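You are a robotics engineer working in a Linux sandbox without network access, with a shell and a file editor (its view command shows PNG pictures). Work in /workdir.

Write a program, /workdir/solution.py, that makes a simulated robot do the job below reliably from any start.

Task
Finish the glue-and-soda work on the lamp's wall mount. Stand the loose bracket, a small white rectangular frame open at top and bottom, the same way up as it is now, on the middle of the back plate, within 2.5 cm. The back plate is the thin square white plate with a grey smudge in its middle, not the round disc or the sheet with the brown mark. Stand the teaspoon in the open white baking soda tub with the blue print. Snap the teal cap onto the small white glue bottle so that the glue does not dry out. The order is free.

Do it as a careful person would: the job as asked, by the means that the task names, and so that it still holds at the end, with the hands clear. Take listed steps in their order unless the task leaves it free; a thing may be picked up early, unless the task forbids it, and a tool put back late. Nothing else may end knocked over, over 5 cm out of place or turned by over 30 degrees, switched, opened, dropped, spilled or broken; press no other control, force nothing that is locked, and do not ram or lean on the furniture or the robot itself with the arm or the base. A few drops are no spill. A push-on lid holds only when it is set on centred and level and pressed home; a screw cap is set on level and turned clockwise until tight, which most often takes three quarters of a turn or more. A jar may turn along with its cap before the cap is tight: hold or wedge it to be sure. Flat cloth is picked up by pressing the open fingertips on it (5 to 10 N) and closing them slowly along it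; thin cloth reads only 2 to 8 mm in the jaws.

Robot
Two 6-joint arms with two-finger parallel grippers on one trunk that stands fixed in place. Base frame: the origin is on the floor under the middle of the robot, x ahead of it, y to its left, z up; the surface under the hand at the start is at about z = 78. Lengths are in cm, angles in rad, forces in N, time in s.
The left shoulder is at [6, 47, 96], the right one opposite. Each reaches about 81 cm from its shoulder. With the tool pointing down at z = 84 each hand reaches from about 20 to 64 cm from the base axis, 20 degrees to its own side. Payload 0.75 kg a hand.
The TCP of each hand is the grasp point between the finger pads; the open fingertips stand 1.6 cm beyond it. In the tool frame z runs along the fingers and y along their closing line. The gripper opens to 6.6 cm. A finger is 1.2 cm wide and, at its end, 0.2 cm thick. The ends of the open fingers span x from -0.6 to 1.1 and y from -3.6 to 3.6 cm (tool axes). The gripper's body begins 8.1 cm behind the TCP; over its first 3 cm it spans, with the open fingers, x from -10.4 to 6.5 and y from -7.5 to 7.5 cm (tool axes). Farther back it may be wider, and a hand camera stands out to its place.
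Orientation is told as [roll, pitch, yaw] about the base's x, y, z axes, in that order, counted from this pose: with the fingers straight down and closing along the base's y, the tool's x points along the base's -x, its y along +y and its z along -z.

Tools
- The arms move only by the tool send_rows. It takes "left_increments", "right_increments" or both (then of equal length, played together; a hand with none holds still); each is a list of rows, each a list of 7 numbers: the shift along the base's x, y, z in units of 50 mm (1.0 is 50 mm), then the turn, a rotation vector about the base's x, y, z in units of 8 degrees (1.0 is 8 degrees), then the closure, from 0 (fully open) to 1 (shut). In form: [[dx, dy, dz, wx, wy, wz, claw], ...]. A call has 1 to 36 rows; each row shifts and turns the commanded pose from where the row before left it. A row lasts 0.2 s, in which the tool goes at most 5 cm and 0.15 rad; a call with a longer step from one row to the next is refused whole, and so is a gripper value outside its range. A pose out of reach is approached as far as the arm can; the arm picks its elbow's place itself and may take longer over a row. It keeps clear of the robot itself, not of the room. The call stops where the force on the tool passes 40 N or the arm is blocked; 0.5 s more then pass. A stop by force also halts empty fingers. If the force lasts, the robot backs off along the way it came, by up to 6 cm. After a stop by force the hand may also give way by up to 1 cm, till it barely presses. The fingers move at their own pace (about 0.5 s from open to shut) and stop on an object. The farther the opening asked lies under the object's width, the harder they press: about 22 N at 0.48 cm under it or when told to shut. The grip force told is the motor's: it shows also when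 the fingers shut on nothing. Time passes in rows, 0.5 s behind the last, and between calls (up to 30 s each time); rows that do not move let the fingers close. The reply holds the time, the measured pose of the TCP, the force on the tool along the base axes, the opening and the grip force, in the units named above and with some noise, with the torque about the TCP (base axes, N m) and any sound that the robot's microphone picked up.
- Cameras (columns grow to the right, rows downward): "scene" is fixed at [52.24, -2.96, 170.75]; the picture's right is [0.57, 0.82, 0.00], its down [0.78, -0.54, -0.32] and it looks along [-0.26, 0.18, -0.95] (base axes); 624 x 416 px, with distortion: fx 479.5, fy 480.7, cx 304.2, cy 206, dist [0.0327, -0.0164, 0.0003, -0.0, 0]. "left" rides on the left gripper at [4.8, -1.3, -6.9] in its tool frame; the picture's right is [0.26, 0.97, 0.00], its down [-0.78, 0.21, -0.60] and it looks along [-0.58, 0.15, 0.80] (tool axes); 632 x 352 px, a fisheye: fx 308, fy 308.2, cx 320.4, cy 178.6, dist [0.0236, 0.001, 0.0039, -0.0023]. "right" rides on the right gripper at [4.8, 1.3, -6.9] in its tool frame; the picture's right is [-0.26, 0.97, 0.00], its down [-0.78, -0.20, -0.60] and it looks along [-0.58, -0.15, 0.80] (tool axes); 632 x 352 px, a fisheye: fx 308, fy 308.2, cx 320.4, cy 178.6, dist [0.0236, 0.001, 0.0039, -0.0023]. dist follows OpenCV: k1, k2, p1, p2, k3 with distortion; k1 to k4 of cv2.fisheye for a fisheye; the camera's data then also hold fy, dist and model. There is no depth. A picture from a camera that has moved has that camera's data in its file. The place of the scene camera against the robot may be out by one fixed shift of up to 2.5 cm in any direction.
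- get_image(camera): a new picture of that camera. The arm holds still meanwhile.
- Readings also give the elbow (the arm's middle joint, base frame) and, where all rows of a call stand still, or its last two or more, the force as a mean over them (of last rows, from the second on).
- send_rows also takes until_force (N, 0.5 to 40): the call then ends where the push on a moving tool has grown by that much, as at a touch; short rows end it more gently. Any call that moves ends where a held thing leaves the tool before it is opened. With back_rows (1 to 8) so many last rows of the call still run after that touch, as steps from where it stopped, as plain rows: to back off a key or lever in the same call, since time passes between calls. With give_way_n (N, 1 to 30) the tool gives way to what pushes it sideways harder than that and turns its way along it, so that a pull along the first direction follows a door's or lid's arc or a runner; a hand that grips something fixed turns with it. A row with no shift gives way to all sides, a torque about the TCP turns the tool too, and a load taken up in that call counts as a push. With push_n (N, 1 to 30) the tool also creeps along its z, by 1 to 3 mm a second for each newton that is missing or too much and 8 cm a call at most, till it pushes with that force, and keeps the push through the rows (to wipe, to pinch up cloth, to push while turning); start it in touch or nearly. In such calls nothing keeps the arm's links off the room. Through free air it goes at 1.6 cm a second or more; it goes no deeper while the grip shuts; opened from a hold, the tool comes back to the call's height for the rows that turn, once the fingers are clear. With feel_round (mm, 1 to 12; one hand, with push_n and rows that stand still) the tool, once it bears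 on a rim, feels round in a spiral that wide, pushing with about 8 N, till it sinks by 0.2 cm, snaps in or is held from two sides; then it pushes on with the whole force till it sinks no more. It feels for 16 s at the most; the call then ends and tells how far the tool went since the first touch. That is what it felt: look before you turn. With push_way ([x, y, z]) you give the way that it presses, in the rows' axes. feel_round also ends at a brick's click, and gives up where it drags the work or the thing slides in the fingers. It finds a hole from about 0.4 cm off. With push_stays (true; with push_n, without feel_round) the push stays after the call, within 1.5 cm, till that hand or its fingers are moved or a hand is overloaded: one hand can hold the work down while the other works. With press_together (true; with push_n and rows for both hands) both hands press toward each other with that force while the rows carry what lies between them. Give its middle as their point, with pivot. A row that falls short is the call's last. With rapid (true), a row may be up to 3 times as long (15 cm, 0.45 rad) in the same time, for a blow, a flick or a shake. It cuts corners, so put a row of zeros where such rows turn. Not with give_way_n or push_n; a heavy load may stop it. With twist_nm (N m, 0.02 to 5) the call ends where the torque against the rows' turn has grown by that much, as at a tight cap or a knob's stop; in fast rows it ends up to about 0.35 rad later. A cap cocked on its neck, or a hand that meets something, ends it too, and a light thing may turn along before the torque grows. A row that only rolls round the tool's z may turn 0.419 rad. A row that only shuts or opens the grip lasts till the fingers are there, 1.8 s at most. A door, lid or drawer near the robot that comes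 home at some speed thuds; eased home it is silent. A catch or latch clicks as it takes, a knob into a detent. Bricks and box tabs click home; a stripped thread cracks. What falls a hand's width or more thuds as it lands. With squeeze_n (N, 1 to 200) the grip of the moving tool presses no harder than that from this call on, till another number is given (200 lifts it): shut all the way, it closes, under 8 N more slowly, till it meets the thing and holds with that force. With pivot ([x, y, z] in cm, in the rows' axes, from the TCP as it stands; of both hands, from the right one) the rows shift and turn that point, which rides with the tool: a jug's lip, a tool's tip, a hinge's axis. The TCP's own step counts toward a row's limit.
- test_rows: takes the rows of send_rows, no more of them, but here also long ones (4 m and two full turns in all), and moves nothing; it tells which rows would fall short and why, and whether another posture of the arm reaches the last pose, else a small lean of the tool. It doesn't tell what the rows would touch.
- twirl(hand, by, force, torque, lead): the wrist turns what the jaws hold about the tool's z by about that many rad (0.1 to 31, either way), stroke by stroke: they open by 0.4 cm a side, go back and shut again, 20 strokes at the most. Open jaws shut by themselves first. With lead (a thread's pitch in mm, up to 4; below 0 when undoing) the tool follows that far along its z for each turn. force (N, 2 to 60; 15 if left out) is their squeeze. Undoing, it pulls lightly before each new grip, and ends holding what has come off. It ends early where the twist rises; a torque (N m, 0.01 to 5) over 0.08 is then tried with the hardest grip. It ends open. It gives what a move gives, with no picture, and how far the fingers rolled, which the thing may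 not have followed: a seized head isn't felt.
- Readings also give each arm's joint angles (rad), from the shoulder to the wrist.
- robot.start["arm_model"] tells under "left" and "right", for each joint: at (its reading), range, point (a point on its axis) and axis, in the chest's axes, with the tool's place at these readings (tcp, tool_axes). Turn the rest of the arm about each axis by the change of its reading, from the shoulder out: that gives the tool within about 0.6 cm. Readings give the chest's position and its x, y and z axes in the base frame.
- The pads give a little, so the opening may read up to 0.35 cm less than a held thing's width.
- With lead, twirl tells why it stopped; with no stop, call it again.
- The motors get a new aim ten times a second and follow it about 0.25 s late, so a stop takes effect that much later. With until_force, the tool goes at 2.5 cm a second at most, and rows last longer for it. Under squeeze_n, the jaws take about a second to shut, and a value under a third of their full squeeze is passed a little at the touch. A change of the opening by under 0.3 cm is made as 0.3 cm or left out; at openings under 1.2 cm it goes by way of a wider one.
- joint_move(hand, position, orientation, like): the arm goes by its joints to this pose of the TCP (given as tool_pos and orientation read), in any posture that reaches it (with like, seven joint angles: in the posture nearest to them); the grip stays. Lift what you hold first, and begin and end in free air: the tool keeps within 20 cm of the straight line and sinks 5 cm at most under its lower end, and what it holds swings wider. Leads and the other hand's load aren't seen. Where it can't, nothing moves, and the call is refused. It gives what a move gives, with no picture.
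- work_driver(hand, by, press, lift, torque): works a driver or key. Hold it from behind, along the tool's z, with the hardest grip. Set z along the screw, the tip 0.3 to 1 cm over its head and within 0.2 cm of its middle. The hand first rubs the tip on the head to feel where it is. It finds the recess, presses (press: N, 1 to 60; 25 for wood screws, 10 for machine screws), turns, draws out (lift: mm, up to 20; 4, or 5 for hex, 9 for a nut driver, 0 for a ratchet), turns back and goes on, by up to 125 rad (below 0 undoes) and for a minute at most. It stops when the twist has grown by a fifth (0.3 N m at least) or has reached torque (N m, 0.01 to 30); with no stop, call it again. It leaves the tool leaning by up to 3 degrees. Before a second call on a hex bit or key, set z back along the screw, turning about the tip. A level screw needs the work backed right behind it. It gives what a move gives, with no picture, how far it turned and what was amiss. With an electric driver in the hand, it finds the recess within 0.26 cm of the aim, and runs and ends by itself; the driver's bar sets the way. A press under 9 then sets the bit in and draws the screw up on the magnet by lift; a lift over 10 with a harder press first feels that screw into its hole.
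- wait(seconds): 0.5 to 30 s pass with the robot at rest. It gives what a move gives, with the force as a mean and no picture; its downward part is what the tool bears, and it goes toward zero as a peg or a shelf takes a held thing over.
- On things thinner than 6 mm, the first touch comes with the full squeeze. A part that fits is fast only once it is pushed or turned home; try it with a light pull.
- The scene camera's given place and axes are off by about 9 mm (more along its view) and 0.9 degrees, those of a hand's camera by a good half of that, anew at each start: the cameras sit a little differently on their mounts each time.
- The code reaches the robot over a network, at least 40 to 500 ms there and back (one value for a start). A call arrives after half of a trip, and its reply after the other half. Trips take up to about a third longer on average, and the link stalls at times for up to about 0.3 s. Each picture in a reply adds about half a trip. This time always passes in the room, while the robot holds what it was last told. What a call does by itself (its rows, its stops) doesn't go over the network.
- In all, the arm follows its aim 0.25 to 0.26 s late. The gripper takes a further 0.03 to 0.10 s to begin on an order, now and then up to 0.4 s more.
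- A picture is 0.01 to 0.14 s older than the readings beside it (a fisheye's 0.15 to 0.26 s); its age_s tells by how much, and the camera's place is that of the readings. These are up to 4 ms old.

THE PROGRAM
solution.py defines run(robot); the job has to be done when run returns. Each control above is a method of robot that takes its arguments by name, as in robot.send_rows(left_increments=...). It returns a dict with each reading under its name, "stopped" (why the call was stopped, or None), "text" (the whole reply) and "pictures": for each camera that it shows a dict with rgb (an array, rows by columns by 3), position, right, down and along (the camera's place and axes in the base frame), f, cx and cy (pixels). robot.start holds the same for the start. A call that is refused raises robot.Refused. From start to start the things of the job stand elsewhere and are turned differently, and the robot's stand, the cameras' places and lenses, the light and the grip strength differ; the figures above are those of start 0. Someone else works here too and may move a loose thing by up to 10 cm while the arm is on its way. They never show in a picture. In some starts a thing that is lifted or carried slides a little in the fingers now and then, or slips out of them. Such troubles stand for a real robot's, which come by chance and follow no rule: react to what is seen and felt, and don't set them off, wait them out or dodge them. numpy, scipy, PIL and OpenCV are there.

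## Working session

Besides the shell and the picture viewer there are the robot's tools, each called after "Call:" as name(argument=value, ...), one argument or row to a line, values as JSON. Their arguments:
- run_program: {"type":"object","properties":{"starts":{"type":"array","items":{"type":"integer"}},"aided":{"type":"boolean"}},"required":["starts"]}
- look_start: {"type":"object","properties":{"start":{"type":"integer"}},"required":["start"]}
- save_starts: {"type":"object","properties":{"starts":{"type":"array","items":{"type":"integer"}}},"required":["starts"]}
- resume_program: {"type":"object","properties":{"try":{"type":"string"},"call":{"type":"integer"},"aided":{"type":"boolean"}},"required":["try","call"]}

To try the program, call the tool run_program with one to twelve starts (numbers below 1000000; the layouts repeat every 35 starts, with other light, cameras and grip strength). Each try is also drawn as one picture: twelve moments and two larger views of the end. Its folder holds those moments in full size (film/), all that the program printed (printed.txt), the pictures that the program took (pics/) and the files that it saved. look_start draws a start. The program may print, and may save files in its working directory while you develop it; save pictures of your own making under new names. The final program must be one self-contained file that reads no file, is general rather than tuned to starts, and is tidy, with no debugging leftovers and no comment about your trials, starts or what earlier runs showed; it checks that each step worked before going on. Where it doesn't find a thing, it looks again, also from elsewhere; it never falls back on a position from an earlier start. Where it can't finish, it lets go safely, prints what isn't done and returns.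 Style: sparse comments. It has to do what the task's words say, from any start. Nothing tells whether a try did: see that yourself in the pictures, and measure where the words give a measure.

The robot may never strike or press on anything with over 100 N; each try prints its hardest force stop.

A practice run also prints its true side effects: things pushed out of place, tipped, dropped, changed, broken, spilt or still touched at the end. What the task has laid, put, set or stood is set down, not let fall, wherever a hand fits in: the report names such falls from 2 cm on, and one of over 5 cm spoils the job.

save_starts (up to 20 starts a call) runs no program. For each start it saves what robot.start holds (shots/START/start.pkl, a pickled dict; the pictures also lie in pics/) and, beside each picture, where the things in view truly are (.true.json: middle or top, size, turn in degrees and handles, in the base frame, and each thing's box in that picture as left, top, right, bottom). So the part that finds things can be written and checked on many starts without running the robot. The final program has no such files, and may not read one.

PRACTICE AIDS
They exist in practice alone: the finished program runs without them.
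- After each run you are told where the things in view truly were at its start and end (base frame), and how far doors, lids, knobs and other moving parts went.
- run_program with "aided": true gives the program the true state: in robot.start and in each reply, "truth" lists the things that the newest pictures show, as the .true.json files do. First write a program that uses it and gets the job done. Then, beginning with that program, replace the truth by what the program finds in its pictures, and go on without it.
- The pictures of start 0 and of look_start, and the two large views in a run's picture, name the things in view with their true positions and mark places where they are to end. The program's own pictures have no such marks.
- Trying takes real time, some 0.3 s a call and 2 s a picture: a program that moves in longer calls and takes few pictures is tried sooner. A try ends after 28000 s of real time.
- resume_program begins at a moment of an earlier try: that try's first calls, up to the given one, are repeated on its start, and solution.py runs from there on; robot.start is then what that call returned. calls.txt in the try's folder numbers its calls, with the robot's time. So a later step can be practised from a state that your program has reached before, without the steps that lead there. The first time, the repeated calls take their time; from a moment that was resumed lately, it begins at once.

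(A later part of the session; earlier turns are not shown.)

```bash
cd /workdir && cat src/e_world.py
```

```text
# What is where

GOOD = 0.3  # merit of a fit that counts as a sighting
PLATFORM = (19, 85)  # front and top of the robot's own stand


class Thing:
    def __init__(self, name, belief):
        self.name, self.shape, self.belief = name, SHAPES[name], belief
        self.base, self.holder, self.girth = shift([42, 0, TABLE]), None, 0
        self.lost, self.handled, self.fallen, self.placed = True, False, False, False
        self.last, self.mistakes = None, []  # where a hand last saw or left it, and where it was wrongly supposed

    def frame(self):
        return self.belief.attach(self.holder.frame() if self.holder else self.belief.origin(), self.name, self.base)

    @property
    def pose(self):
        return self.frame()[0]

    @property
    def middle(self):
        return apply(self.pose, self.shape.hull).mean(0)

    @property
    def pivot(self):
        """The frame that errors are told in: between the finger pads, or else with the base's axes."""
        return inv(self.base) @ shift([PAD, 0, TIP - 0.5] if self.holder else self.base[:3, 3])

    def put(self, pose, sigma, holder=None):
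        if self.holder:
            self.holder.load, self.last = None, pose[:3, 3]
        if holder:
            holder.load, self.handled, pose = self, True, inv(holder.pose) @ pose
        self.holder, self.base, self.lost = holder, pose, False
        self.belief.reset(self.name, sigma, self.pivot)

    def strayed(self, place):
        return 0 if self.last is None else norm((place - self.last)[:2])

    def miss(self, how='is not where it was expected'):
        self.lost, self.placed = True, False
        if self.last is None or self.strayed(self.pose[:3, 3]) > 3:
            self.mistakes.append(self.pose[:3, 3])
        raise Setback(f'the {self.name} {how}')


class World:
    AREA = (21, 69, -46, 50)
    SLIDE, NUDGE = [0.4, 0.02, 0.5, 0.02, 0.12, 0.02], [0.8, 0.8, 0, 0, 0, 0.08]

    def __init__(self, robot):
        self.robot = robot
        sides = ('left', 'right')
        self.belief = Belief(['scene', *SHAPES] + [(s, part) for s in sides for part in ('joints', 'drift', 'mount')])
        self.belief.reset('scene', [1.5, 1.5, 2, 0.015, 0.015, 0.015])
        self.arms = [Arm(robot, side, self.belief) for side in sides]
        self.things = {name: Thing(name, self.belief) for name in SHAPES}
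        self.clutter = np.zeros((0, 3))
        self.view = self.viewer = self.backdrop = None

    def known(self):
        return [thing for thing in self.things.values() if not thing.lost]

    def shoot(self, arm=None):
        name = arm.side if arm else 'scene'
        self.view, self.viewer = View(self.robot.get_image(camera=name)['pictures'][name]), arm
        if arm:
            arm.locate(self.view.pose @ inv(arm.mount))

    def camera(self):
        arm = self.viewer
        if arm:
            return self.belief.attach(arm.frame(), (arm.side, 'mount'), arm.mount)
        return self.belief.attach(self.belief.origin(), 'scene', self.view.pose)

    def mask(self, things=(), margin=3):
        """Pixels that neither the robot nor some things cover."""
        solids = [part for arm in self.arms for part in arm.solids()[:4 if arm is self.viewer else None]]
        solids += [apply(thing.pose, thing.shape.hull) for thing in things]
        solids = [apply(inv(self.camera()[0]), points) for points in solids]
        return self.view.without([points for points in solids if points[:, 2].min() > 0], margin)

    def measure(self, shape, frame, free, least=GOOD):
        """Fits a shape near its frame in the newest picture; a fit of enough merit goes into the belief."""
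        camera = self.camera()
        pose, slopes = inv(camera[0]) @ frame[0], adjoint(inv(frame[0])) @ (frame[1] - camera[1])
        spread = slopes @ self.belief.cov @ slopes.T + np.diag([0.025] * 3 + [0.004] * 3) ** 2
        fit = self.view.track(shape, pose, spread, free)
        if fit and fit.merit > least:
            self.belief.update(slopes, spread, fit)
        return fit

    def spot(self, thing, least=GOOD):
        """The fit of a thing, or None if it is out of sight."""
        eye = self.camera()[0][:3, 3]
        distance = np.inf if thing.name == 'plate' else norm(thing.middle - eye)
        nearer = [other for other in self.known() if other is not thing and other.name not in ('plate', 'spoon')
                  and norm(other.middle - eye) < distance]
        return self.measure(thing.shape, thing.frame(), self.mask(nearer), least)

    def mind_shift(self, thing):
        """Loosens what is known of a thing's pose if it fits the picture clearly better a little way off."""
        before, cov = self.spot(thing, np.inf), self.belief.cov.copy()
        if before and before.seen > 0.3:
            self.belief.widen(thing.name, self.SLIDE if thing.holder else self.NUDGE, thing.pivot)
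            after = self.spot(thing, np.inf)
            if not after or after.merit < max(GOOD + 0.05, before.merit + 0.05):
                self.belief.cov = cov

    def look(self, arm=None, doubted=None):
        """Takes a picture and tells how well each thing that should be in it fits, as far as it is in sight."""
        self.shoot(arm)
        for thing in filter(None, (arm and arm.load, doubted)):
            self.mind_shift(thing)
        fits = {thing: self.spot(thing, np.inf) for thing in self.known()}
        fits = {thing: self.spot(thing) for thing in sorted(filter(fits.get, fits), key=lambda t: -fits[t].merit)}
        return {thing: fit.merit / min(1, 2 * fit.seen) for thing, fit in fits.items() if fit}

    def confirm(self, thing, *arms, least=GOOD):
        """Checks by some hands' cameras, or else from above, that a thing is still at its place."""
        merits = [seen[thing] for seen in (self.look(arm, thing) for arm in arms) if thing in seen]
        if (max(merits) if merits else self.look().get(thing, 1)) < least:
            thing.miss()
        if merits:
            thing.last = thing.pose[:3, 3]

    def classify(self):
        self.view.classify(inv(self.camera()[0]) @ shift(TABLE * Z), self.mask())

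    def hunt(self, thing, area=AREA):
        """Searches the newest picture for a thing whose place is not known."""
        camera, slopes = self.camera()
        table = inv(camera) @ shift(TABLE * Z)
        rests, options = thing.shape.rests[:None if thing.fallen else 1], []
        taken = [other for other in self.known() if other.name != 'plate' or not thing.handled]
        free = self.mask(taken)
        for rest, fit in [(rest, fit) for rest in rests for fit in self.view.hunt(thing.shape, table, rest, area, free)]:
            pose = camera @ fit.pose
            sight = pose[:3, 3] - camera[:3, 3]
            place = camera[:3, 3] + sight * (TABLE + rest[2, 3] - camera[2, 3]) / sight[2]
            merit = fit.merit - 0.15 * sum(norm(place - other) < 2 for other in thing.mistakes)
            merit -= 0.1 * ramp(thing.strayed(place), 12, 30) + 0.04 * (rest is not rests[0])
            if not self.viewer and thing.strayed(place) > 4:  # what lay there from the start is something else
                edge = thing.shape.outline(inv(fit.pose)[:3, 3])
                merit -= 0.5 * max(0, self.backdrop.match(thing.shape, fit.pose, edge, self.backdrop.free, 0.5)[0])
            options.append((merit, shift(place - rest[:3, 3]) @ turn(2, bearing((pose @ inv(rest))[:, 0])) @ rest))
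        merit, pose = max(options, key=lambda option: option[0], default=(0, None))
        if merit > 0.55:
            thing.put(pose, [0.4, 0.4, 0.01, 0, 0, 0.1])
            self.belief.tie(thing.name, adjoint(thing.pivot)[:, :2] @ (adjoint(shift(-pose[:3, 3])) @ slopes)[:2])
            self.spot(thing)

    def sight(self):
        return self.view, inv(self.camera()[0]), self.mask()

    def seek(self, shape, poses, sigma, sights):
        """The pose, near one of those given, that some pictures best agree on, and its merit."""
        spread, options = np.diag(sigma) ** 2, []
        scores = [sum(view.match(shape, eye @ pose, shape.outline(inv(eye @ pose)[:3, 3]), free, 3)[0]
                      for view, eye, free in sights) for pose in poses]
        for pose in poses[np.argsort(scores)[-8:]]:
            fits = [view.track(shape, eye @ pose, spread, free) for view, eye, free in sights]
            merits = [fit.merit if fit else 0 for fit in fits]
            best = np.argmax(merits)
            options.append((inv(sights[best][1]) @ fits[best].pose if fits[best] else pose, np.mean(sorted(merits)[-2:])))
        return max(options, key=lambda option: option[1])

    def survey(self):
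        """With the arms aside, checks every thing from above and notes what else stands on the table."""
        for arm in self.arms:
            self.park(arm)
        for thing, merit in self.look().items():
            thing.lost = merit < GOOD and not thing.holder and not thing.placed
        self.classify()
        self.backdrop = self.backdrop or self.view
        for thing in self.things.values():
            if thing.lost:
                self.hunt(thing)
        if not any(arm.load for arm in self.arms):
            eye, odd = inv(self.camera()[0]), blurred(self.mask(self.known(), 8) * (1 - self.view.colours['bare']), 2)
            points = grid(np.arange(24, 78, 1.5), np.arange(-45, 60, 1.5), TABLE + np.arange(1, 12, 2.5))
            feet = points * [1, 1, 0] + TABLE * Z
            self.clutter = points[(sample(odd, self.view.project(apply(eye, points))) > 0.6)
                                  & (sample(blurred(odd, 6), self.view.project(apply(eye, feet))) > 0.15)]

    def nearest(self, point):
        return min(self.arms, key=lambda arm: norm(arm.shoulder - point) - 99 * bool(arm.load))

    def examine(self, thing):
        """Which way up a fallen thing lies shows only from its side."""
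        point, across = thing.middle, thing.pose[:3, 1]
        arm = self.nearest(point)
        if self.overlook(arm, point, bearing(across * np.sign(across @ (point - arm.shoulder))), slant=0.3):
            thing.lost = True
            self.look(arm)
            self.hunt(thing, np.repeat(point[:2], 2) + (-3.9, 3.9, -3.9, 3.9))
            thing.lost = False

    def find(self, thing):
        """Searches the table with the hands' cameras, outward from where a lost thing was last."""
        last = (thing.pose[:3, 3] if thing.last is None else thing.last) * [1, 1, 0] + TABLE * Z
        points = grid([29, 43, 57], np.arange(-36, 46, 18), [TABLE])
        for point in [last, *points[np.argsort(norm(points - last))]]:
            arm = self.nearest(point)
            if thing.lost and self.overlook(arm, point, distance=26):
                self.look(arm)
                self.classify()
                self.hunt(thing, (max(point[0] - 16, self.AREA[0]), point[0] + 16, point[1] - 16, point[1] + 16))
        if thing.fallen and not thing.lost and not thing.holder:
            self.examine(thing)
        if thing.lost:
            thing.fallen = True
            raise Setback(f'the {thing.name} was not found')

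    def gaps(self, arm, joints, width, ignore=()):
        """Clearance of the arm and its load from the table, from the things and from the clutter."""
        centres, radii = arm.balls(joints, width)
        heights = (centres[..., 2] - radii)[:, radii > 0]
        clouds = [np.zeros((1, 3))]
        for thing in self.known():
            if thing not in ignore and thing.holder is arm:
                load = apply(arm.links(joints)[2] @ inv(arm.pose) @ thing.pose, thing.shape.cloud[::2])
                centres, radii = np.hstack([centres, load]), np.r_[radii, np.zeros(load.shape[1])]
                heights = np.hstack([heights, load[..., 2]])
            elif thing not in ignore:
                clouds.append(apply(thing.pose, thing.shape.cloud))
        floor = np.where(centres[..., 0] - radii < PLATFORM[0], centres[..., 2] - radii - PLATFORM[1], 9).min(1)
        hard, soft = ((cKDTree(np.vstack(points)).query(centres, distance_upper_bound=9)[0] - radii).min(1)
                      for points in (clouds, [clouds[0], self.clutter]))
        return np.minimum(floor, heights.min(1) - TABLE), hard, soft

    def room(self, thing, poses):
        """Clearance of a thing at each pose from all else on the table."""
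        others = [apply(other.pose, other.shape.cloud) for other in self.known() if other is not thing]
        points = apply(poses, thing.shape.hull)
        gaps = cKDTree(np.vstack([self.clutter, *others])).query(points)[0]
        return np.minimum(gaps, points[..., 0] - self.AREA[0]).min(1)

    def cost(self, arm, goals, width, ignore=(), least=0.5):
        """Infinite for poses that are out of reach or leave less than the least gap."""
        cost = arm.strain(goals)
        able = np.isfinite(cost)
        if able.any():
            floor, hard, soft = self.gaps(arm, arm.solve(goals[able]), width, ignore)
            hard = np.minimum(floor, hard)
            cost[able] += np.where(hard < least, np.inf, 3 * ramp(hard, least + 2, least) ** 3) + 4 * ramp(soft, 2, -1) ** 2
        return cost

    def travel(self, arm, goal):
        """Goes to a goal by the lowest route that is clear."""
        routes = [arm.route(goal, lift) for lift in (0, 0.08, 0.16, 0.26, 0.4)]
        risks = []
        for route in routes:
            gaps = np.minimum(self.gaps(arm, route, arm.width), [[3], [4], [2]])
            narrowing = np.minimum(gaps[:, 0], gaps[:, -1]) - gaps.min(1)
            risks.append(ramp(narrowing, 0.3, 3) @ (10, 10, 3) + 3 * ramp(gaps[1, 4:-4].min(), 4, 0))
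        arm.follow(routes[np.argmin(np.array(risks) + 0.05 * np.arange(len(routes)))])

    def withdraw(self, arm):
        """Straight up, until the fingers and their load are above the things."""
        parts = arm.solids()[:4] + ([apply(arm.load.pose, arm.load.shape.hull)] if arm.load else [])
        rise = TABLE + (6 if arm.load is self.things['bracket'] else 11) - np.vstack(parts)[:, 2].min()
        if rise > 0.5:
            arm.move(shift(rise * Z) @ arm.pose, 2)

    def park(self, arm):
        """Clears the view from above; a load stays low over the table."""
        goals = pointing([[30, np.copysign(52, arm.shoulder[1]), TABLE + 27]], 0, 0)
        if arm.load:
            goals = shift(np.vstack([circle(24, 0, 24), circle(24, 6, 24)])) @ arm.pose
            places = goals[:, :3, 3]
            cost = self.cost(arm, goals, arm.width, least=2) + 0.1 * (norm(places - arm.shoulder) + places[:, 2])
            cost += 5 * ramp(places[:, 0], 32, 24)
            goals = goals[np.argsort(cost)[:min(1, np.isfinite(cost).sum())]]
        if len(goals) and norm(arm.pose[:3, 3] - goals[0, :3, 3]) > 6:
            self.travel(arm, goals[0])

    def take_over(self, arm):
        for other in self.arms:
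            if other is not arm:
                self.park(other)

    def overlook(self, arm, point, facing=None, distance=20, slant=0, busy=None):
        """Turns the camera to a point, clear of the places where the other arm is busy; tells whether it could."""
        yaw, tilt = grid(np.arange(0, 360, 15), np.arange(-20, 71, 10)).T * DEG
        width, off_axis = (arm.width, 0.27) if arm.load else (6.6, 0.4)
        goals = pointing(point, yaw, tilt) @ shift([off_axis * (distance + 7) - 4.8, 0, -distance])
        cost = self.cost(arm, goals, width, least=2) + 1.5 * (tilt - slant) ** 2 + 99 * (tilt < slant - 0.5)
        cost += 0.1 * norm(arm.solve(goals) - arm.joints) ** 2 if facing is None else 4 - 4 * np.cos(yaw - facing)
        for share in (0.4, 0.6, 0.8, 1) if busy else ():
            centres, radii = arm.balls(arm.joints + share * (arm.solve(goals) - arm.joints), width)
            cost += 99 * ((busy.query(centres, distance_upper_bound=15)[0] - radii).min(1) < 9)
        if cost.min() < 99:
            if not busy:
                self.take_over(arm)
            self.travel(arm, goals[cost.argmin()])
            if arm.width < width - 0.5:
                arm.grip(width)
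        return cost.min() < 99

    def observe(self, arm, thing, worker, goal):
        """Posts a hand to watch a thing from its own side, clear of the worker's way to a goal."""
        busy = cKDTree(np.vstack(worker.balls(worker.route(goal)[::8], worker.width)[0]))
        return any(self.overlook(arm, thing.middle + 2 * Z, bearing(thing.middle - arm.shoulder), distance, 0.9, busy)
                   for distance in (23, 29))

    def inspect(self, arm, thing, facing=None):
        if self.overlook(arm, thing.middle, facing):
            self.confirm(thing, arm)

    def practise(self, arm, things):
        """Learns the errors of an arm from its own fingers and from views of things."""
        for width in (0, 6.6):
            arm.grip(width)
            self.shoot(arm)
            self.measure(Fingers(arm.width), arm.frame(), self.view.free)
        for thing, swing in zip(things, (-0.9, 0.9)):
            self.overlook(arm, thing.middle, bearing(thing.middle - arm.shoulder) + swing)
            self.look(arm)
        arm.practised = True
```

```bash
cd /workdir && cat src/f_jobs.py
```

```text
# The jobs

class Hold:
    """A place to grip a thing at, the axis that the jaws close along (None: across a round thing) and its width."""

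    def __init__(self, spot, axis, width, opening, depth, cost=0.0, leans=(0,)):
        self.spot, self.axis, self.width, self.opening = np.array([spot]), axis, width, opening
        self.depth, self.cost, self.leans = depth, cost, leans

    def tools(self, pose):
        """Tool poses for this hold on a thing at a pose, and their costs."""
        across = np.cross(pose[:3, 2], Z) if self.axis is None else pose[:3, :3] @ self.axis
        if norm(across) < 0.4:
            yaws = np.arange(0, 360, 15) * DEG
        else:
            yaws = bearing(across) + np.array([-90, 90]) * DEG
        yaw, tilt, lean = grid(yaws, np.arange(-45, 46, 15) * DEG, self.leans).T
        spot = apply(pose, self.spot)[0]
        tools = pointing(spot, yaw, tilt) @ turn(0, lean) @ shift([-PAD, 0, self.depth - TIP])
        tips = apply(tools, grid([PAD - 0.5, PAD + 0.5], [-self.opening / 2, self.opening / 2], [TIP]))
        low = ramp(spot[2] - TABLE, 0.85, 0.25)  # a low spot needs the fingertips right on the table
        tools = shift(np.outer(np.maximum(TABLE - 0.25 * low - tips[..., 2].min(1), 0), Z)) @ tools
        return tools, self.cost + 3 * low + tilt ** 2 + 6 * np.abs(lean) + (np.inf if abs(across[2]) > 0.4 else 0)


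class Job:
    """Takes a thing to its target."""
    squeeze, needs_watching = 200, True

    def __init__(self, world):
        self.world, (self.thing, self.target) = world, (world.things[name] for name in self.names)
        self.arm = self.hold = self.origin = self.goal = self.eyes = None

    def endings(self, arm, hold, grasp, joints, goals, cost):
        """What it costs to bring the thing to each goal with a grasp."""
        tools, world = goals @ grasp, self.world
        hovers, outline = shift(self.hover * Z) @ tools, apply(self.target.pose, self.target.shape.hull)
        cost = cost + world.cost(arm, tools, hold.opening, [self.thing]) + arm.strain(hovers)
        cost += 0.7 * (1 + tools[:, 2, 2]) + 0.03 * norm(arm.solve(tools) - joints) ** 2
        return cost + 0.5 * ramp(arm.sees(hovers, outline, hold.width), 0.5, 0.2)

    def ways(self, pose, goals, cost):
        """Arm, hold and grasp for the thing at a pose, and for each such way a row of costs, one to a goal."""
        ways, table = [None], [np.full(len(goals), np.inf)]
        for arm in self.world.arms:
            options = []
            for hold in self.holds:
                tools, costs = hold.tools(pose)
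                for back, share in ((0, 1), (4, 0.3), (9, 0.3)):
                    costs += share * self.world.cost(arm, tools @ shift(-back * Z), hold.opening, [self.thing])
                options += [(costs[i], hold, tools[i]) for i in np.flatnonzero(np.isfinite(costs))]
            for start, hold, tool in sorted(options, key=lambda option: option[0])[:40]:
                ways.append((arm, hold, inv(pose) @ tool))
                table.append(start + self.endings(*ways[-1], arm.solve(tool), goals, cost))
        return ways, np.array(table)

    def stops(self):
        """Free places on the table to set the thing down at, and their costs."""
        x, y, yaw = grid(np.arange(29, 54, 4), np.arange(-32, 33, 4), np.arange(0, 360, 45) * DEG)[::3].T
        stops = shift(np.c_[x, y, 0 * x + TABLE]) @ turn(2, yaw)
        cost = 0.03 * sum(norm(stops[:, :3, 3] - thing.middle) for thing in (self.thing, self.target))
        free = self.world.room(self.thing, stops) > 3
        return stops[free], cost[free]

    def relay(self, stops, cost):
        """The stop that is cheapest together with the way on from it, and what both cost."""
        cheap = np.argsort(cost)[:min(90, np.isfinite(cost).sum()):4]
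        totals = {i: cost[i] + min(99, self.ways(stops[i], *self.goals())[1].min()) for i in cheap}
        return min(totals.items(), key=lambda item: item[1], default=(None, np.inf))

    def plan(self):
        """The arm and the grasp that lead to the target, or to a stop on the way if that is much easier."""
        ways, table = self.ways(self.thing.pose, *self.goals())
        if table.min() > 9:
            stops, cost = self.stops()
            detours, legs = self.ways(self.thing.pose, stops, cost)
            stop, total = self.relay(stops, legs.min(0))
            if total + 2 < table.min():
                return detours[legs[:, stop].argmin()]
        if not np.isfinite(table.min()):
            raise Setback(f'no arm can take the {self.thing.name}')
        return ways[table.min(1).argmin()]

    def pick(self):
        world, thing = self.world, self.thing
        arm, hold, grasp = self.plan()
        self.arm, self.hold = arm, hold
        if not arm.practised:
            world.practise(arm, [self.target, thing])
        world.inspect(arm, self.target)
        world.inspect(arm, thing)
        arm.grip(hold.opening)
        world.travel(arm, thing.pose @ grasp @ shift(-9 * Z))
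        world.confirm(thing, arm)
        for back in (5, 3, 1.5, 0.6, 0):
            arm.move(thing.pose @ grasp @ shift(-back * Z), 1.5)
            if back > 1:
                world.confirm(thing, arm, least=GOOD / 2)
        arm.grip(0, self.squeeze)
        thing.girth = max(0.05, hold.width - 0.7)
        if not thing.girth < arm.width < hold.width + 0.5:
            thing.miss('was not gripped')
        self.origin, held = thing.pose, inv(arm.pose) @ thing.pose
        held[1, 3] -= apply(held, hold.spot)[0, 1]
        thing.put(arm.pose @ held, self.play, arm)
        arm.move(shift(3 * Z) @ arm.pose, 1.5)
        if not self.mind_roll():
            world.look(arm)

    def mind_roll(self):
        return False

    def in_hand(self, goals, cost):
        return self.endings(self.arm, self.hold, inv(self.thing.pose) @ self.arm.pose, self.arm.joints, goals, cost)

    def above(self, height, goal=None):
        goal = self.target.pose @ self.goal if goal is None else goal
        return shift(height * Z) @ goal @ inv(self.thing.pose) @ self.arm.pose

    def approach(self, heights):
        """Carries the thing over its goal and down, looking before each step; the other hand may have to help see."""
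        world, arm, (goals, cost) = self.world, self.arm, self.goals()
        cost = self.in_hand(goals, cost)
        world.take_over(arm)
        if not np.isfinite(cost.min()):
            self.set_aside()
            raise Setback(f'the {self.thing.name} has to be taken anew')
        self.goal, self.eyes = inv(self.target.pose) @ goals[cost.argmin()], [arm]
        world.travel(arm, self.above(self.hover))
        for other in world.arms:
            if self.needs_watching and other is not arm and world.observe(other, self.target, arm, self.above(0)):
                self.eyes.append(other)
        for height in (self.hover, *heights):
            arm.move(self.above(height), 1.5)
            if self.mind_roll():
                world.withdraw(arm)
                return self.approach(heights)
            world.confirm(self.target, *self.eyes, least=GOOD if height == self.hover else GOOD / 2)

    def let_go(self):
        arm = self.arm
        self.thing.put(self.thing.pose, [0.3, 0.3, 0.2, 0.03, 0.03, 0.05])
        arm.grip(self.hold.opening)
        arm.move(shift(7 * unit(Z - 0.5 * arm.pose[:3, 2])) @ arm.pose, 1.5)

    def set_aside(self):
        stops, cost = self.stops()
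        best, _ = self.relay(stops, self.in_hand(stops, cost))
        stop = self.origin if best is None else stops[best]
        self.world.travel(self.arm, self.above(4, stop))
        for height in (1.5, 0.5, 0):
            self.world.look(self.arm)
            self.arm.move(self.above(height, stop), 1)
        self.let_go()

    def facing(self):
        return bearing(self.target.middle - self.arm.shoulder)

    def sight(self):
        return self.world.sight()

    def arrived(self):
        """Looks at the target from several sides and tells whether the thing is there."""
        world, thing, sights = self.world, self.thing, []
        thing.placed, facing = False, self.facing()
        for swing in (0.5, -0.5, 1.8, -1.8):
            world.inspect(self.arm, self.target, facing + swing)
            sights.append(self.sight())
            if len(sights) > 1:
                shape, poses, sigma = self.rests()
                pose, merit = world.seek(shape, poses, sigma, sights[-3:])
                if merit > self.least:
                    thing.put(pose, sigma)
                    thing.placed = self.settled()
                    return True
        return False

    def check(self):
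        self.arrived()
        if not self.thing.placed:
            raise Setback(f'the {self.thing.name} has not ended as it should')

    def attempt(self):
        world, thing = self.world, self.thing
        world.survey()
        world.find(self.target)
        left_near = thing.handled and not thing.holder and thing.strayed(self.target.middle) < 12
        if not (left_near and self.arrived()):
            self.carry()
        elif not thing.placed:
            self.mend()

    def carry(self):
        self.world.find(self.thing)
        if not self.thing.holder:
            self.pick()
        self.deliver()
        self.check()

    def mend(self):
        self.carry()

    def recover(self):
        if self.arm:
            if self.arm.load:
                self.arm.play([], rests=4)
            elif self.arm.claw == 1:
                self.arm.grip(self.hold.opening)
            self.world.withdraw(self.arm)


class BracketJob(Job):
    names, task = ('bracket', 'plate'), 'stand the bracket on the back plate'
    holds = [Hold((0, 0, 2.8), Y, 4, 5.8, 1.5), *(Hold((x, 0, 3.2), Y, 4, 5.2, 0.9, 0.7) for x in (-2, 0, 2)),
             *(Hold((0, y, 3.3), Y, 0.3, 1.8, 0.7, 2.5) for y in (-1.85, 1.85)),
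             *(Hold((x, 0, 3.3), X, 0.3, 1.8, 0.7, 2.5) for x in (-3.35, 3.35))]
    play, hover, least = [0.2, 0.05, 0.2, 0.01, 0.05, 0.02], 4, 0.27
    needs_watching = False

    def goals(self):
        yaws = np.arange(0, 360, 15) * DEG
        return self.target.pose @ shift(0.2 * Z) @ turn(2, yaws), 0 * yaws

    def deliver(self):
        self.approach((2, 1, 0.4))
        self.arm.move(self.above(-0.1), 1)
        self.let_go()

    def rests(self):
        return self.thing.shape, self.goals()[0][:12], [0.7, 0.7, 0.1, 0.01, 0.01, 0.1]

    def settled(self):
        return norm(self.thing.pose[:3, 3] - self.target.pose[:3, 3]) < 1.5


class CapJob(Job):
    names, task = ('cap', 'bottle'), 'snap the cap onto the glue bottle'
    holds = [Hold((0, 0, 1.9), None, 1.2, 3.2, 0.8), Hold((0, 0, 1.9), None, 1.2, 2.2, 0.8, 0.7)]
    play, hover, least = [0.15, 0.04, 0.15, 0.02, 0.06, 0.02], 5, 0.4
    snapped = False

    def goals(self):
        yaws = np.arange(0, 360, 15) * DEG
        return self.target.pose @ shift(6.6 * Z) @ turn(2, yaws), 0 * yaws

    def deliver(self):
        arm = self.arm
        self.approach((3.6, 2.8))
        for _ in range(6):
            if norm(difference(self.above(2.5), arm.pose)[:2]) < 0.12:
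                break
            arm.move(self.above(2.5), 1)
            self.world.confirm(self.target, *self.eyes)
        for height in (1.6, 0.8):
            arm.move(self.above(height), 1)
            self.world.confirm(self.target, *self.eyes, least=GOOD / 2)
        self.press(self.above(0))
        self.let_go()

    def press(self, seat):
        """Bears down step by step, holding the line, until the cap snaps; then takes the load off again."""
        arm = self.arm
        start, sent, arm.sounds = arm.pose, np.zeros(6), ''
        for _ in range(20):
            step = difference(seat, arm.pose)
            sunk, step[2] = step[2], -0.35
            ended = arm.play(step, rests=2)
            sent = sent + step if ended else difference(arm.pose, start)
            if 'snap' in arm.sounds or not ended or arm.force[2] > 36 or sunk > 0.7:
                break
        arm.play([(difference(arm.pose, start) - sent) / 4] * 4)
        self.snapped = self.snapped or 'snap' in arm.sounds

    def mend(self):
        """A cap that slid in the grip before it snapped is pressed home with the shut fingertips."""
        world, bottle = self.world, self.target
        yaw, tilt = grid(np.arange(0, 360, 15), np.arange(-30, 31, 15)).T * DEG
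        tools = pointing(apply(bottle.pose, 9.5 * Z[None])[0], yaw, tilt)
        tools = tools @ shift(-np.outer(PAD + 0.4 * np.sign(tilt), X) - TIP * Z)
        costs = {arm: world.cost(arm, tools, 0, [self.thing]) + arm.strain(shift(5 * Z) @ tools) + 8 * tilt ** 2
                 for arm in world.arms}
        arm = self.arm = min(costs, key=lambda arm: costs[arm].min() - 0.5 * arm.practised)
        if not np.isfinite(costs[arm].min()):
            raise Setback('the cap is out of reach')
        touch = inv(bottle.pose) @ tools[costs[arm].argmin()]
        if not arm.practised:
            world.practise(arm, [bottle, bottle])
        world.inspect(arm, bottle, bearing(-(bottle.pose @ touch)[:, 0]))
        world.travel(arm, shift(5 * Z) @ bottle.pose @ touch)
        for height in (3, 1.8, 1.2):
            world.confirm(bottle, arm, least=GOOD / 2)
            arm.move(shift(height * Z) @ bottle.pose @ touch, 1.5)
        arm.grip(0)
        for height in (0.7, 0.3):
            arm.move(shift(height * Z) @ bottle.pose @ touch, 1)
        self.press(bottle.pose @ touch)
        arm.move(shift(6 * Z) @ arm.pose, 1.5)
        self.check()

    def rests(self):
        return self.thing.shape, self.goals()[0][:1], [0.2, 0.2, 0.3, 0.03, 0.03, 0.01]

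    def settled(self):
        return self.snapped


class SpoonJob(Job):
    names, task = ('spoon', 'tub'), 'stand the teaspoon in the soda tub'
    holds = [*(Hold((x, 0, 0.96 + 0.2 * x), Y, 0.55, 2.8, 1.0, 0.3 * abs(x + 0.3)) for x in (-2, -0.5, 0.3)),
             *(Hold((x, 0, 0.96 + 0.2 * x), Y, 0.55, 1.8, 1.0, 1.0, (-0.2, 0, 0.2)) for x in (-3.5, -2, -0.5, 0.8)),
             *(Hold((x, 0, 0.96 + 0.2 * x), Y, 0.55, 1.4, 1.0, 3.0, (-0.55, -0.35, 0.35, 0.55)) for x in (-2, -0.5, 1.5)),
             Hold((-4.4, 0, 0.15), Y, 0.8, 2, 1.0, 3.5, (-0.2, 0, 0.2)), Hold((4.6, 0, 1.1), Y, 2.8, 3.9, 0.9, 4, (-0.2, 0, 0.2))]
    play, hover, least = [0.2, 0.05, 0.15, 0.05, 0.06, 0.03], 8, 0.32
    squeeze = 12

    def leaning(self, out, yaw, pitch, roll):
        tips = self.target.pose @ turn(2, yaw) @ shift(np.outer(out, X) + 0.6 * Z)
        return tips @ turn(1, pitch) @ turn(0, roll) @ shift([-7, 0, -0.7])

    def goals(self):
        yaw, pitch, roll = grid(np.arange(0, 360, 20), [52, 62, 72], np.arange(-90, 91, 30)).T * DEG
        return self.leaning(2.6 * np.cos(pitch) + 0.2, yaw, pitch, roll), 0.2 * roll ** 2

    def mind_roll(self):
        """Held by its edges, the flat handle may roll onto its faces, one way or the other."""
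        world, arm, handle = self.world, self.arm, shift(self.hold.spot[0]) @ turn(1, -0.2)
        held = inv(arm.pose) @ self.thing.pose @ handle
        if arm.width > 0.33 or abs(held[1, 2]) > 0.7:
            return False
        arm.play([], rests=8)
        along = unit(held[:3, 0] * [1, 0, 1])
        held[:3, :3] = np.c_[along, np.cross(Y, along), Y]
        world.shoot(arm)
        poses = arm.pose @ held @ turn(0, [0, np.pi]) @ inv(handle)
        pose, _ = world.seek(self.thing.shape, poses, [0.2, 0.2, 0.05, 0.03, 0.03, 0.08], [world.sight()])
        self.thing.put(pose, [0.2, 0.05, 0.2, 0.03, 0.15, 0.03], arm)
        return True

    def deliver(self):
        self.approach((7, 4, 2, 0.8))
        self.arm.move(self.above(0), 1)
        self.let_go()

    def facing(self):
        return bearing(-self.thing.pose[:, 0])

    def sight(self):
        """Leaves out the tub's own edges, which would pass for the handle."""
        view, eye, free = self.world.sight()
        tub = eye @ self.target.pose
        edges = np.vstack([self.target.shape.outline(inv(tub)[:3, 3])[:, :3], circle(4.1, 6.85, 80)])
        for pixel in np.round(view.project(apply(tub, edges))).astype(int):
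            cv2.circle(free, pixel.tolist(), 4, 0, -1)
        return view, eye, free

    def rests(self):
        yaw, pitch, roll = grid(np.arange(0, 360, 5), [43, 50, 58, 68], [0, 180]).T * DEG
        return Spoon(7), self.leaning(6.3 / np.tan(pitch) - 3.9, yaw, pitch, roll), [0.3, 0.3, 0.3, 0.25, 0.05, 0.05]

    def settled(self):
        return True


def succeeds(job, step, robot):
    """Runs a step of a job; after a setback the hand is brought back to a safe height."""
    try:
        step()
        return True
    except (Setback, robot.Refused) as setback:
        print(f'{job.task}: {setback}')
    for _ in range(3):
        try:
            job.recover()
            break
        except (Setback, robot.Refused) as setback:
            print(f'{job.task}: {setback}')
    return False


def run(robot):
    world = World(robot)
    jobs = [kind(world) for kind in (BracketJob, CapJob, SpoonJob)]
    for _ in range(2):
        for job in jobs:
            for _ in range(5):
                if not job.thing.placed:
                    succeeds(job, job.attempt, robot)
            if job.thing.holder:
                succeeds(job, job.set_aside, robot)
        for job in jobs[:-1]:
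            if job.thing.placed:
                succeeds(job, job.check, robot)
        if all(job.thing.placed for job in jobs):
            break
    succeeds(jobs[-1], world.survey, robot)
    for job in jobs:
        print('done:' if job.thing.placed else 'NOT DONE:', job.task)
```

```bash
cd /workdir && cat dev/tail.py && cat dev/rep.py && ls runs | tail -8
```

```text
# ---- development tail ----
import pickle as _pk, time as _time, traceback as _tb
np.set_printoptions(precision=2, suppress=True, linewidth=220)
_OUT = open('out.txt', 'w')
_LOG = []
_NAMES = {'plate':'back plate','tub':'soda tub','bracket':'bracket box','bottle':'instant glue bottle','cap':'glue cap','spoon':'teaspoon'}
def log(*a): print(*a, file=_OUT, flush=True)
class _Rec:
    def __init__(s, r):
        s.r = r; s.start = r.start; s.Refused = r.Refused; s.n = 0; s.truth = {}; s.note('start', {}, r.start)
    def note(s, name, kw, out):
        o = dict(out); o['pictures'] = {c: {**p, 'rgb': cv2.imencode('.webp', p['rgb'], [cv2.IMWRITE_WEBP_QUALITY, 101])[1]} for c, p in out.get('pictures', {}).items()}
        _LOG.append((name, kw, o))
        if out.get('pictures'): s.truth = {t['name']: t for t in out.get('truth') or []}
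    def __getattr__(s, name):
        def call(**kw):
            out = getattr(s.r, name)(**kw); s.n += 1; s.note(name, kw, out); s.last = out
            return out
        return call
_FITS = []; _LASTFIT = {}
def _wrap(cls, name, after):
    f = getattr(cls, name)
    def g(self, *a, **k):
        out = f(self, *a, **k); after(self, out, *a, **k); return out
    setattr(cls, name, g)
def _tr(v, fit, shape, *a):
    if fit: _LASTFIT[shape] = fit
_wrap(View, 'track', _tr)
_wrap(World, 'shoot', lambda w, *a: (_LASTFIT.clear(), _M.clear(), setattr(w.view, 'n', _R.n), _CAMS.__setitem__(_R.n, None)))
_CAMS = {}
def _centre(t): return apply(t.pose, (t.shape.hull.min(0) + t.shape.hull.max(0))[None] / 2)[0]
def _look(w, found, arm=None, d=None):
    o = ''
    for t in w.known():
        f = _LASTFIT.get(t.shape)
        if f and (f.seen > .25 or t.holder): o += f" {'+' if found.get(t, 0) > GOOD else '-' if t in found else '?'}{t.name[:3]}{'H' * bool(t.holder)} {f.merit:.2f}/{f.seen:.1f}/{f.surprise:.0f}"
    _CAMS[_R.n] = (w.camera()[0], {t.name: t.pose for t in w.known()}, np.packbits(w.mask() > 0))
    log(f'#{_R.n} LOOK', arm.side if arm else 'scene', o)
    _FITS.append((_R.n, [(t.name, found.get(t, 0) > GOOD, inv(w.camera()[0]) @ t.pose, _LASTFIT.get(t.shape)) for t in w.known()]))
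    for t in w.things.values():
        T = _R.truth.get(_NAMES[t.name])
        if T and t.holder:
            j = {'cap': 'bottle', 'spoon': 'tub', 'bracket': 'plate'}[t.name]; U = _R.truth.get(_NAMES[j])
            log('      held', t.name, 'est', _centre(t), 'tilt', round(np.arccos(t.pose[2, 2]) / DEG, 1), 'true', T['centre'], T['tilt'], *(['| relerr', _centre(t) - _centre(w.things[j]) - np.subtract(T['centre'], U['centre']), 'true', np.subtract(T['centre'], U['centre']).round(1), 'tgt tilt', U['tilt']] if U else []))
        elif T:
            old = _WAS.get(t.name)
            if old is not None and not old[2] and (norm(np.subtract(T['centre'], old[0])) > .35 or abs(T['tilt'] - old[1]) > 4): log('      TRUE MOVE', t.name, old[:2], '->', T['centre'], T['tilt'], 'hand', *[a.pose[:3, 3] for a in w.arms if a is w.viewer])
        if T: _WAS[t.name] = (T['centre'], T['tilt'], bool(t.holder) and 1)
_WAS = {}; _SEEKS = []; _M = {}
import sys as _sys
_put = Thing.put
def _p(t, *a):
    _M['merit'] = _sys._getframe(1).f_locals.get('merit', 0); _put(t, *a)
Thing.put = _p
def _seek(w, out, shape, poses, sigma, sights):
    name = next((t.name for t in w.things.values() if t.shape is shape), 'spoon'); ok = out[1] > {'bracket': .27, 'cap': .4}.get(name, .32)
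    h = SHAPES[name].hull
    log('SEEK', name, ok, len(sights), round(out[1], 2), apply(out[0], (h.min(0) + h.max(0))[None] / 2)[0], (_R.truth.get(_NAMES[name]) or {}).get('centre'))
    _FITS.append((_R.n, [(t.name, ok, inv(w.camera()[0]) @ (out[0] if t.name == name else t.pose), None if t.name == name else _LASTFIT.get(t.shape)) for t in w.things.values()]))
_wrap(SpoonJob, 'mind_roll', lambda j, o: o and log('ROLLED', j.arm.width))
_wrap(World, 'seek', _seek)
_ms = World.mind_shift
def _slide(w, t):
    c = w.belief.cov.trace(); _ms(w, t)
    if w.belief.cov.trace() > c + 1e-6: log('      SLIDE' if t.holder else '      NUDGE', t.name)
World.mind_shift = _slide
_wrap(World, 'look', _look)
def _play(a, ok, steps, *r, **k):
    x = {k: v for k, v in a.reply.items() if not k.startswith(('left', 'right', 'chest', 'text', 'truth', 'pict', 'stopped', 'time', 'stops so')) or 'reach' in k}
    log(f'#{_R.n} {a.side[0]} n={len(np.reshape(steps, (-1, 6)))}', a.pose[:3, 3], 'w', a.width, 'F', a.force, a.reply['stopped'] or '', x or '', end=' ')
    log() if not getattr(a, 'goal', 0) else None
def log(*a, **k): print(*a, file=_OUT, flush=True, **k)
_wrap(Arm, 'play', _play)
_f = Arm.follow
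def _follow(a, route, *r, **k):
    a.goal = 1
    try: out = _f(a, route, *r, **k)
    finally: a.goal = 0
    g = a.links(route[-1])[2] @ motion(a.belief[a.side, 'drift'])
    log('err', a.pose[:3, 3] - g[:3, 3], round(norm(twist_of(inv(g) @ a.pose)[3:]) / DEG, 1)); return out
Arm.follow = _follow
_wrap(World, 'hunt', lambda w, ok, t, *a: log('HUNT', t.name, not t.lost and t.pose[:3, 3], (_R.truth.get(_NAMES[t.name]) or {}).get('centre')))
_wrap(Job, 'plan', lambda j, o: log('PLAN', j.thing.name, o[0].side, 'hold', j.holds.index(o[1]), o[0].solve(j.thing.pose @ o[2]), 'tool z', (j.thing.pose @ o[2])[:3, 2], 'x', (j.thing.pose @ o[2])[:3, 0]))
_wrap(Job, 'approach', lambda j, o, h: log('AIM', j.thing.name, j.arm.solve(j.above(0)), 'tool z', j.above(0)[:3, 2], 'x', j.above(0)[:3, 0]))
_wrap(World, 'observe', lambda w, o, a, t, *r: log('OBSERVE', t.name, a.side, o, a.pose[:3, 3], round(norm(a.pose[:3, 3] - t.middle)), a.pose[:3, 2]))
_wrap(Job, 'relay', lambda j, i, stops, c: i[0] is not None and log('RELAY', j.thing.name, stops[i[0]][:3, 3], round(bearing(stops[i[0]][:, 0]) / DEG), round(i[1], 1)))
_cp = CapJob.press
def _press(j, seat):
    log('PRESS'); n = _R.n; out = _cp(j, seat); log('PRESSED', j.snapped, 'steps', _R.n - n - 1, 'F', np.round([o[j.arm.side + '_ft_force'][2] for _, _, o in _LOG[n + 1:]]).astype(int), 'off', difference(j.arm.pose, seat)[:3])
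    return out
CapJob.press = _press
_si = Setback.__init__
Setback.__init__ = lambda s, m: (log(f'\nSETBACK #{_R.n}', m), _si(s, m))[1]
_run = run
def run(robot):
    global _R
    _R = _Rec(robot); t0 = _time.process_time()
    try: _run(_R)
    except Exception: log(_tb.format_exc()); print(_tb.format_exc()[-600:])
    log('cpu', round(_time.process_time() - t0), 'calls', _R.n)
    _pk.dump(_CAMS, open('cams.pkl', 'wb')); _pk.dump(_LOG, open('log.pkl', 'wb')); _pk.dump([(n, [(a, b, c, f and (f.pose, f.merit, f.seen)) for a, b, c, f in L]) for n, L in _FITS], open('fits.pkl', 'wb'))
import sys,glob,re
# short report of a batch: rep.py 008 [pattern]
pat=sys.argv[2] if len(sys.argv)>2 else 'SETBACK|ROLLED|TRUE MOVE|SLIDE|NUDGE|PRESSED|SEEK (spoon|.*False)|RELAY|Traceback|Error|^cpu|stopped|reach'
for d in sorted(glob.glob(f'/workdir/runs/{sys.argv[1]}*'),key=lambda d:int(d.split('start')[-1].split('_')[0])):
    print('==',d.split('/')[-1]);n=''
    for l in open(d+'/out.txt'):
        m=re.match(r'#\d+',l)
        if m:n=m.group()
        if re.search(pat,l):print('' if m else n,re.sub(r'\s+',' ',l.strip())[:190])
019_start31
019_start7
020_start18
020_start25
020_start31
020_start33
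020_start34
020_start9
```

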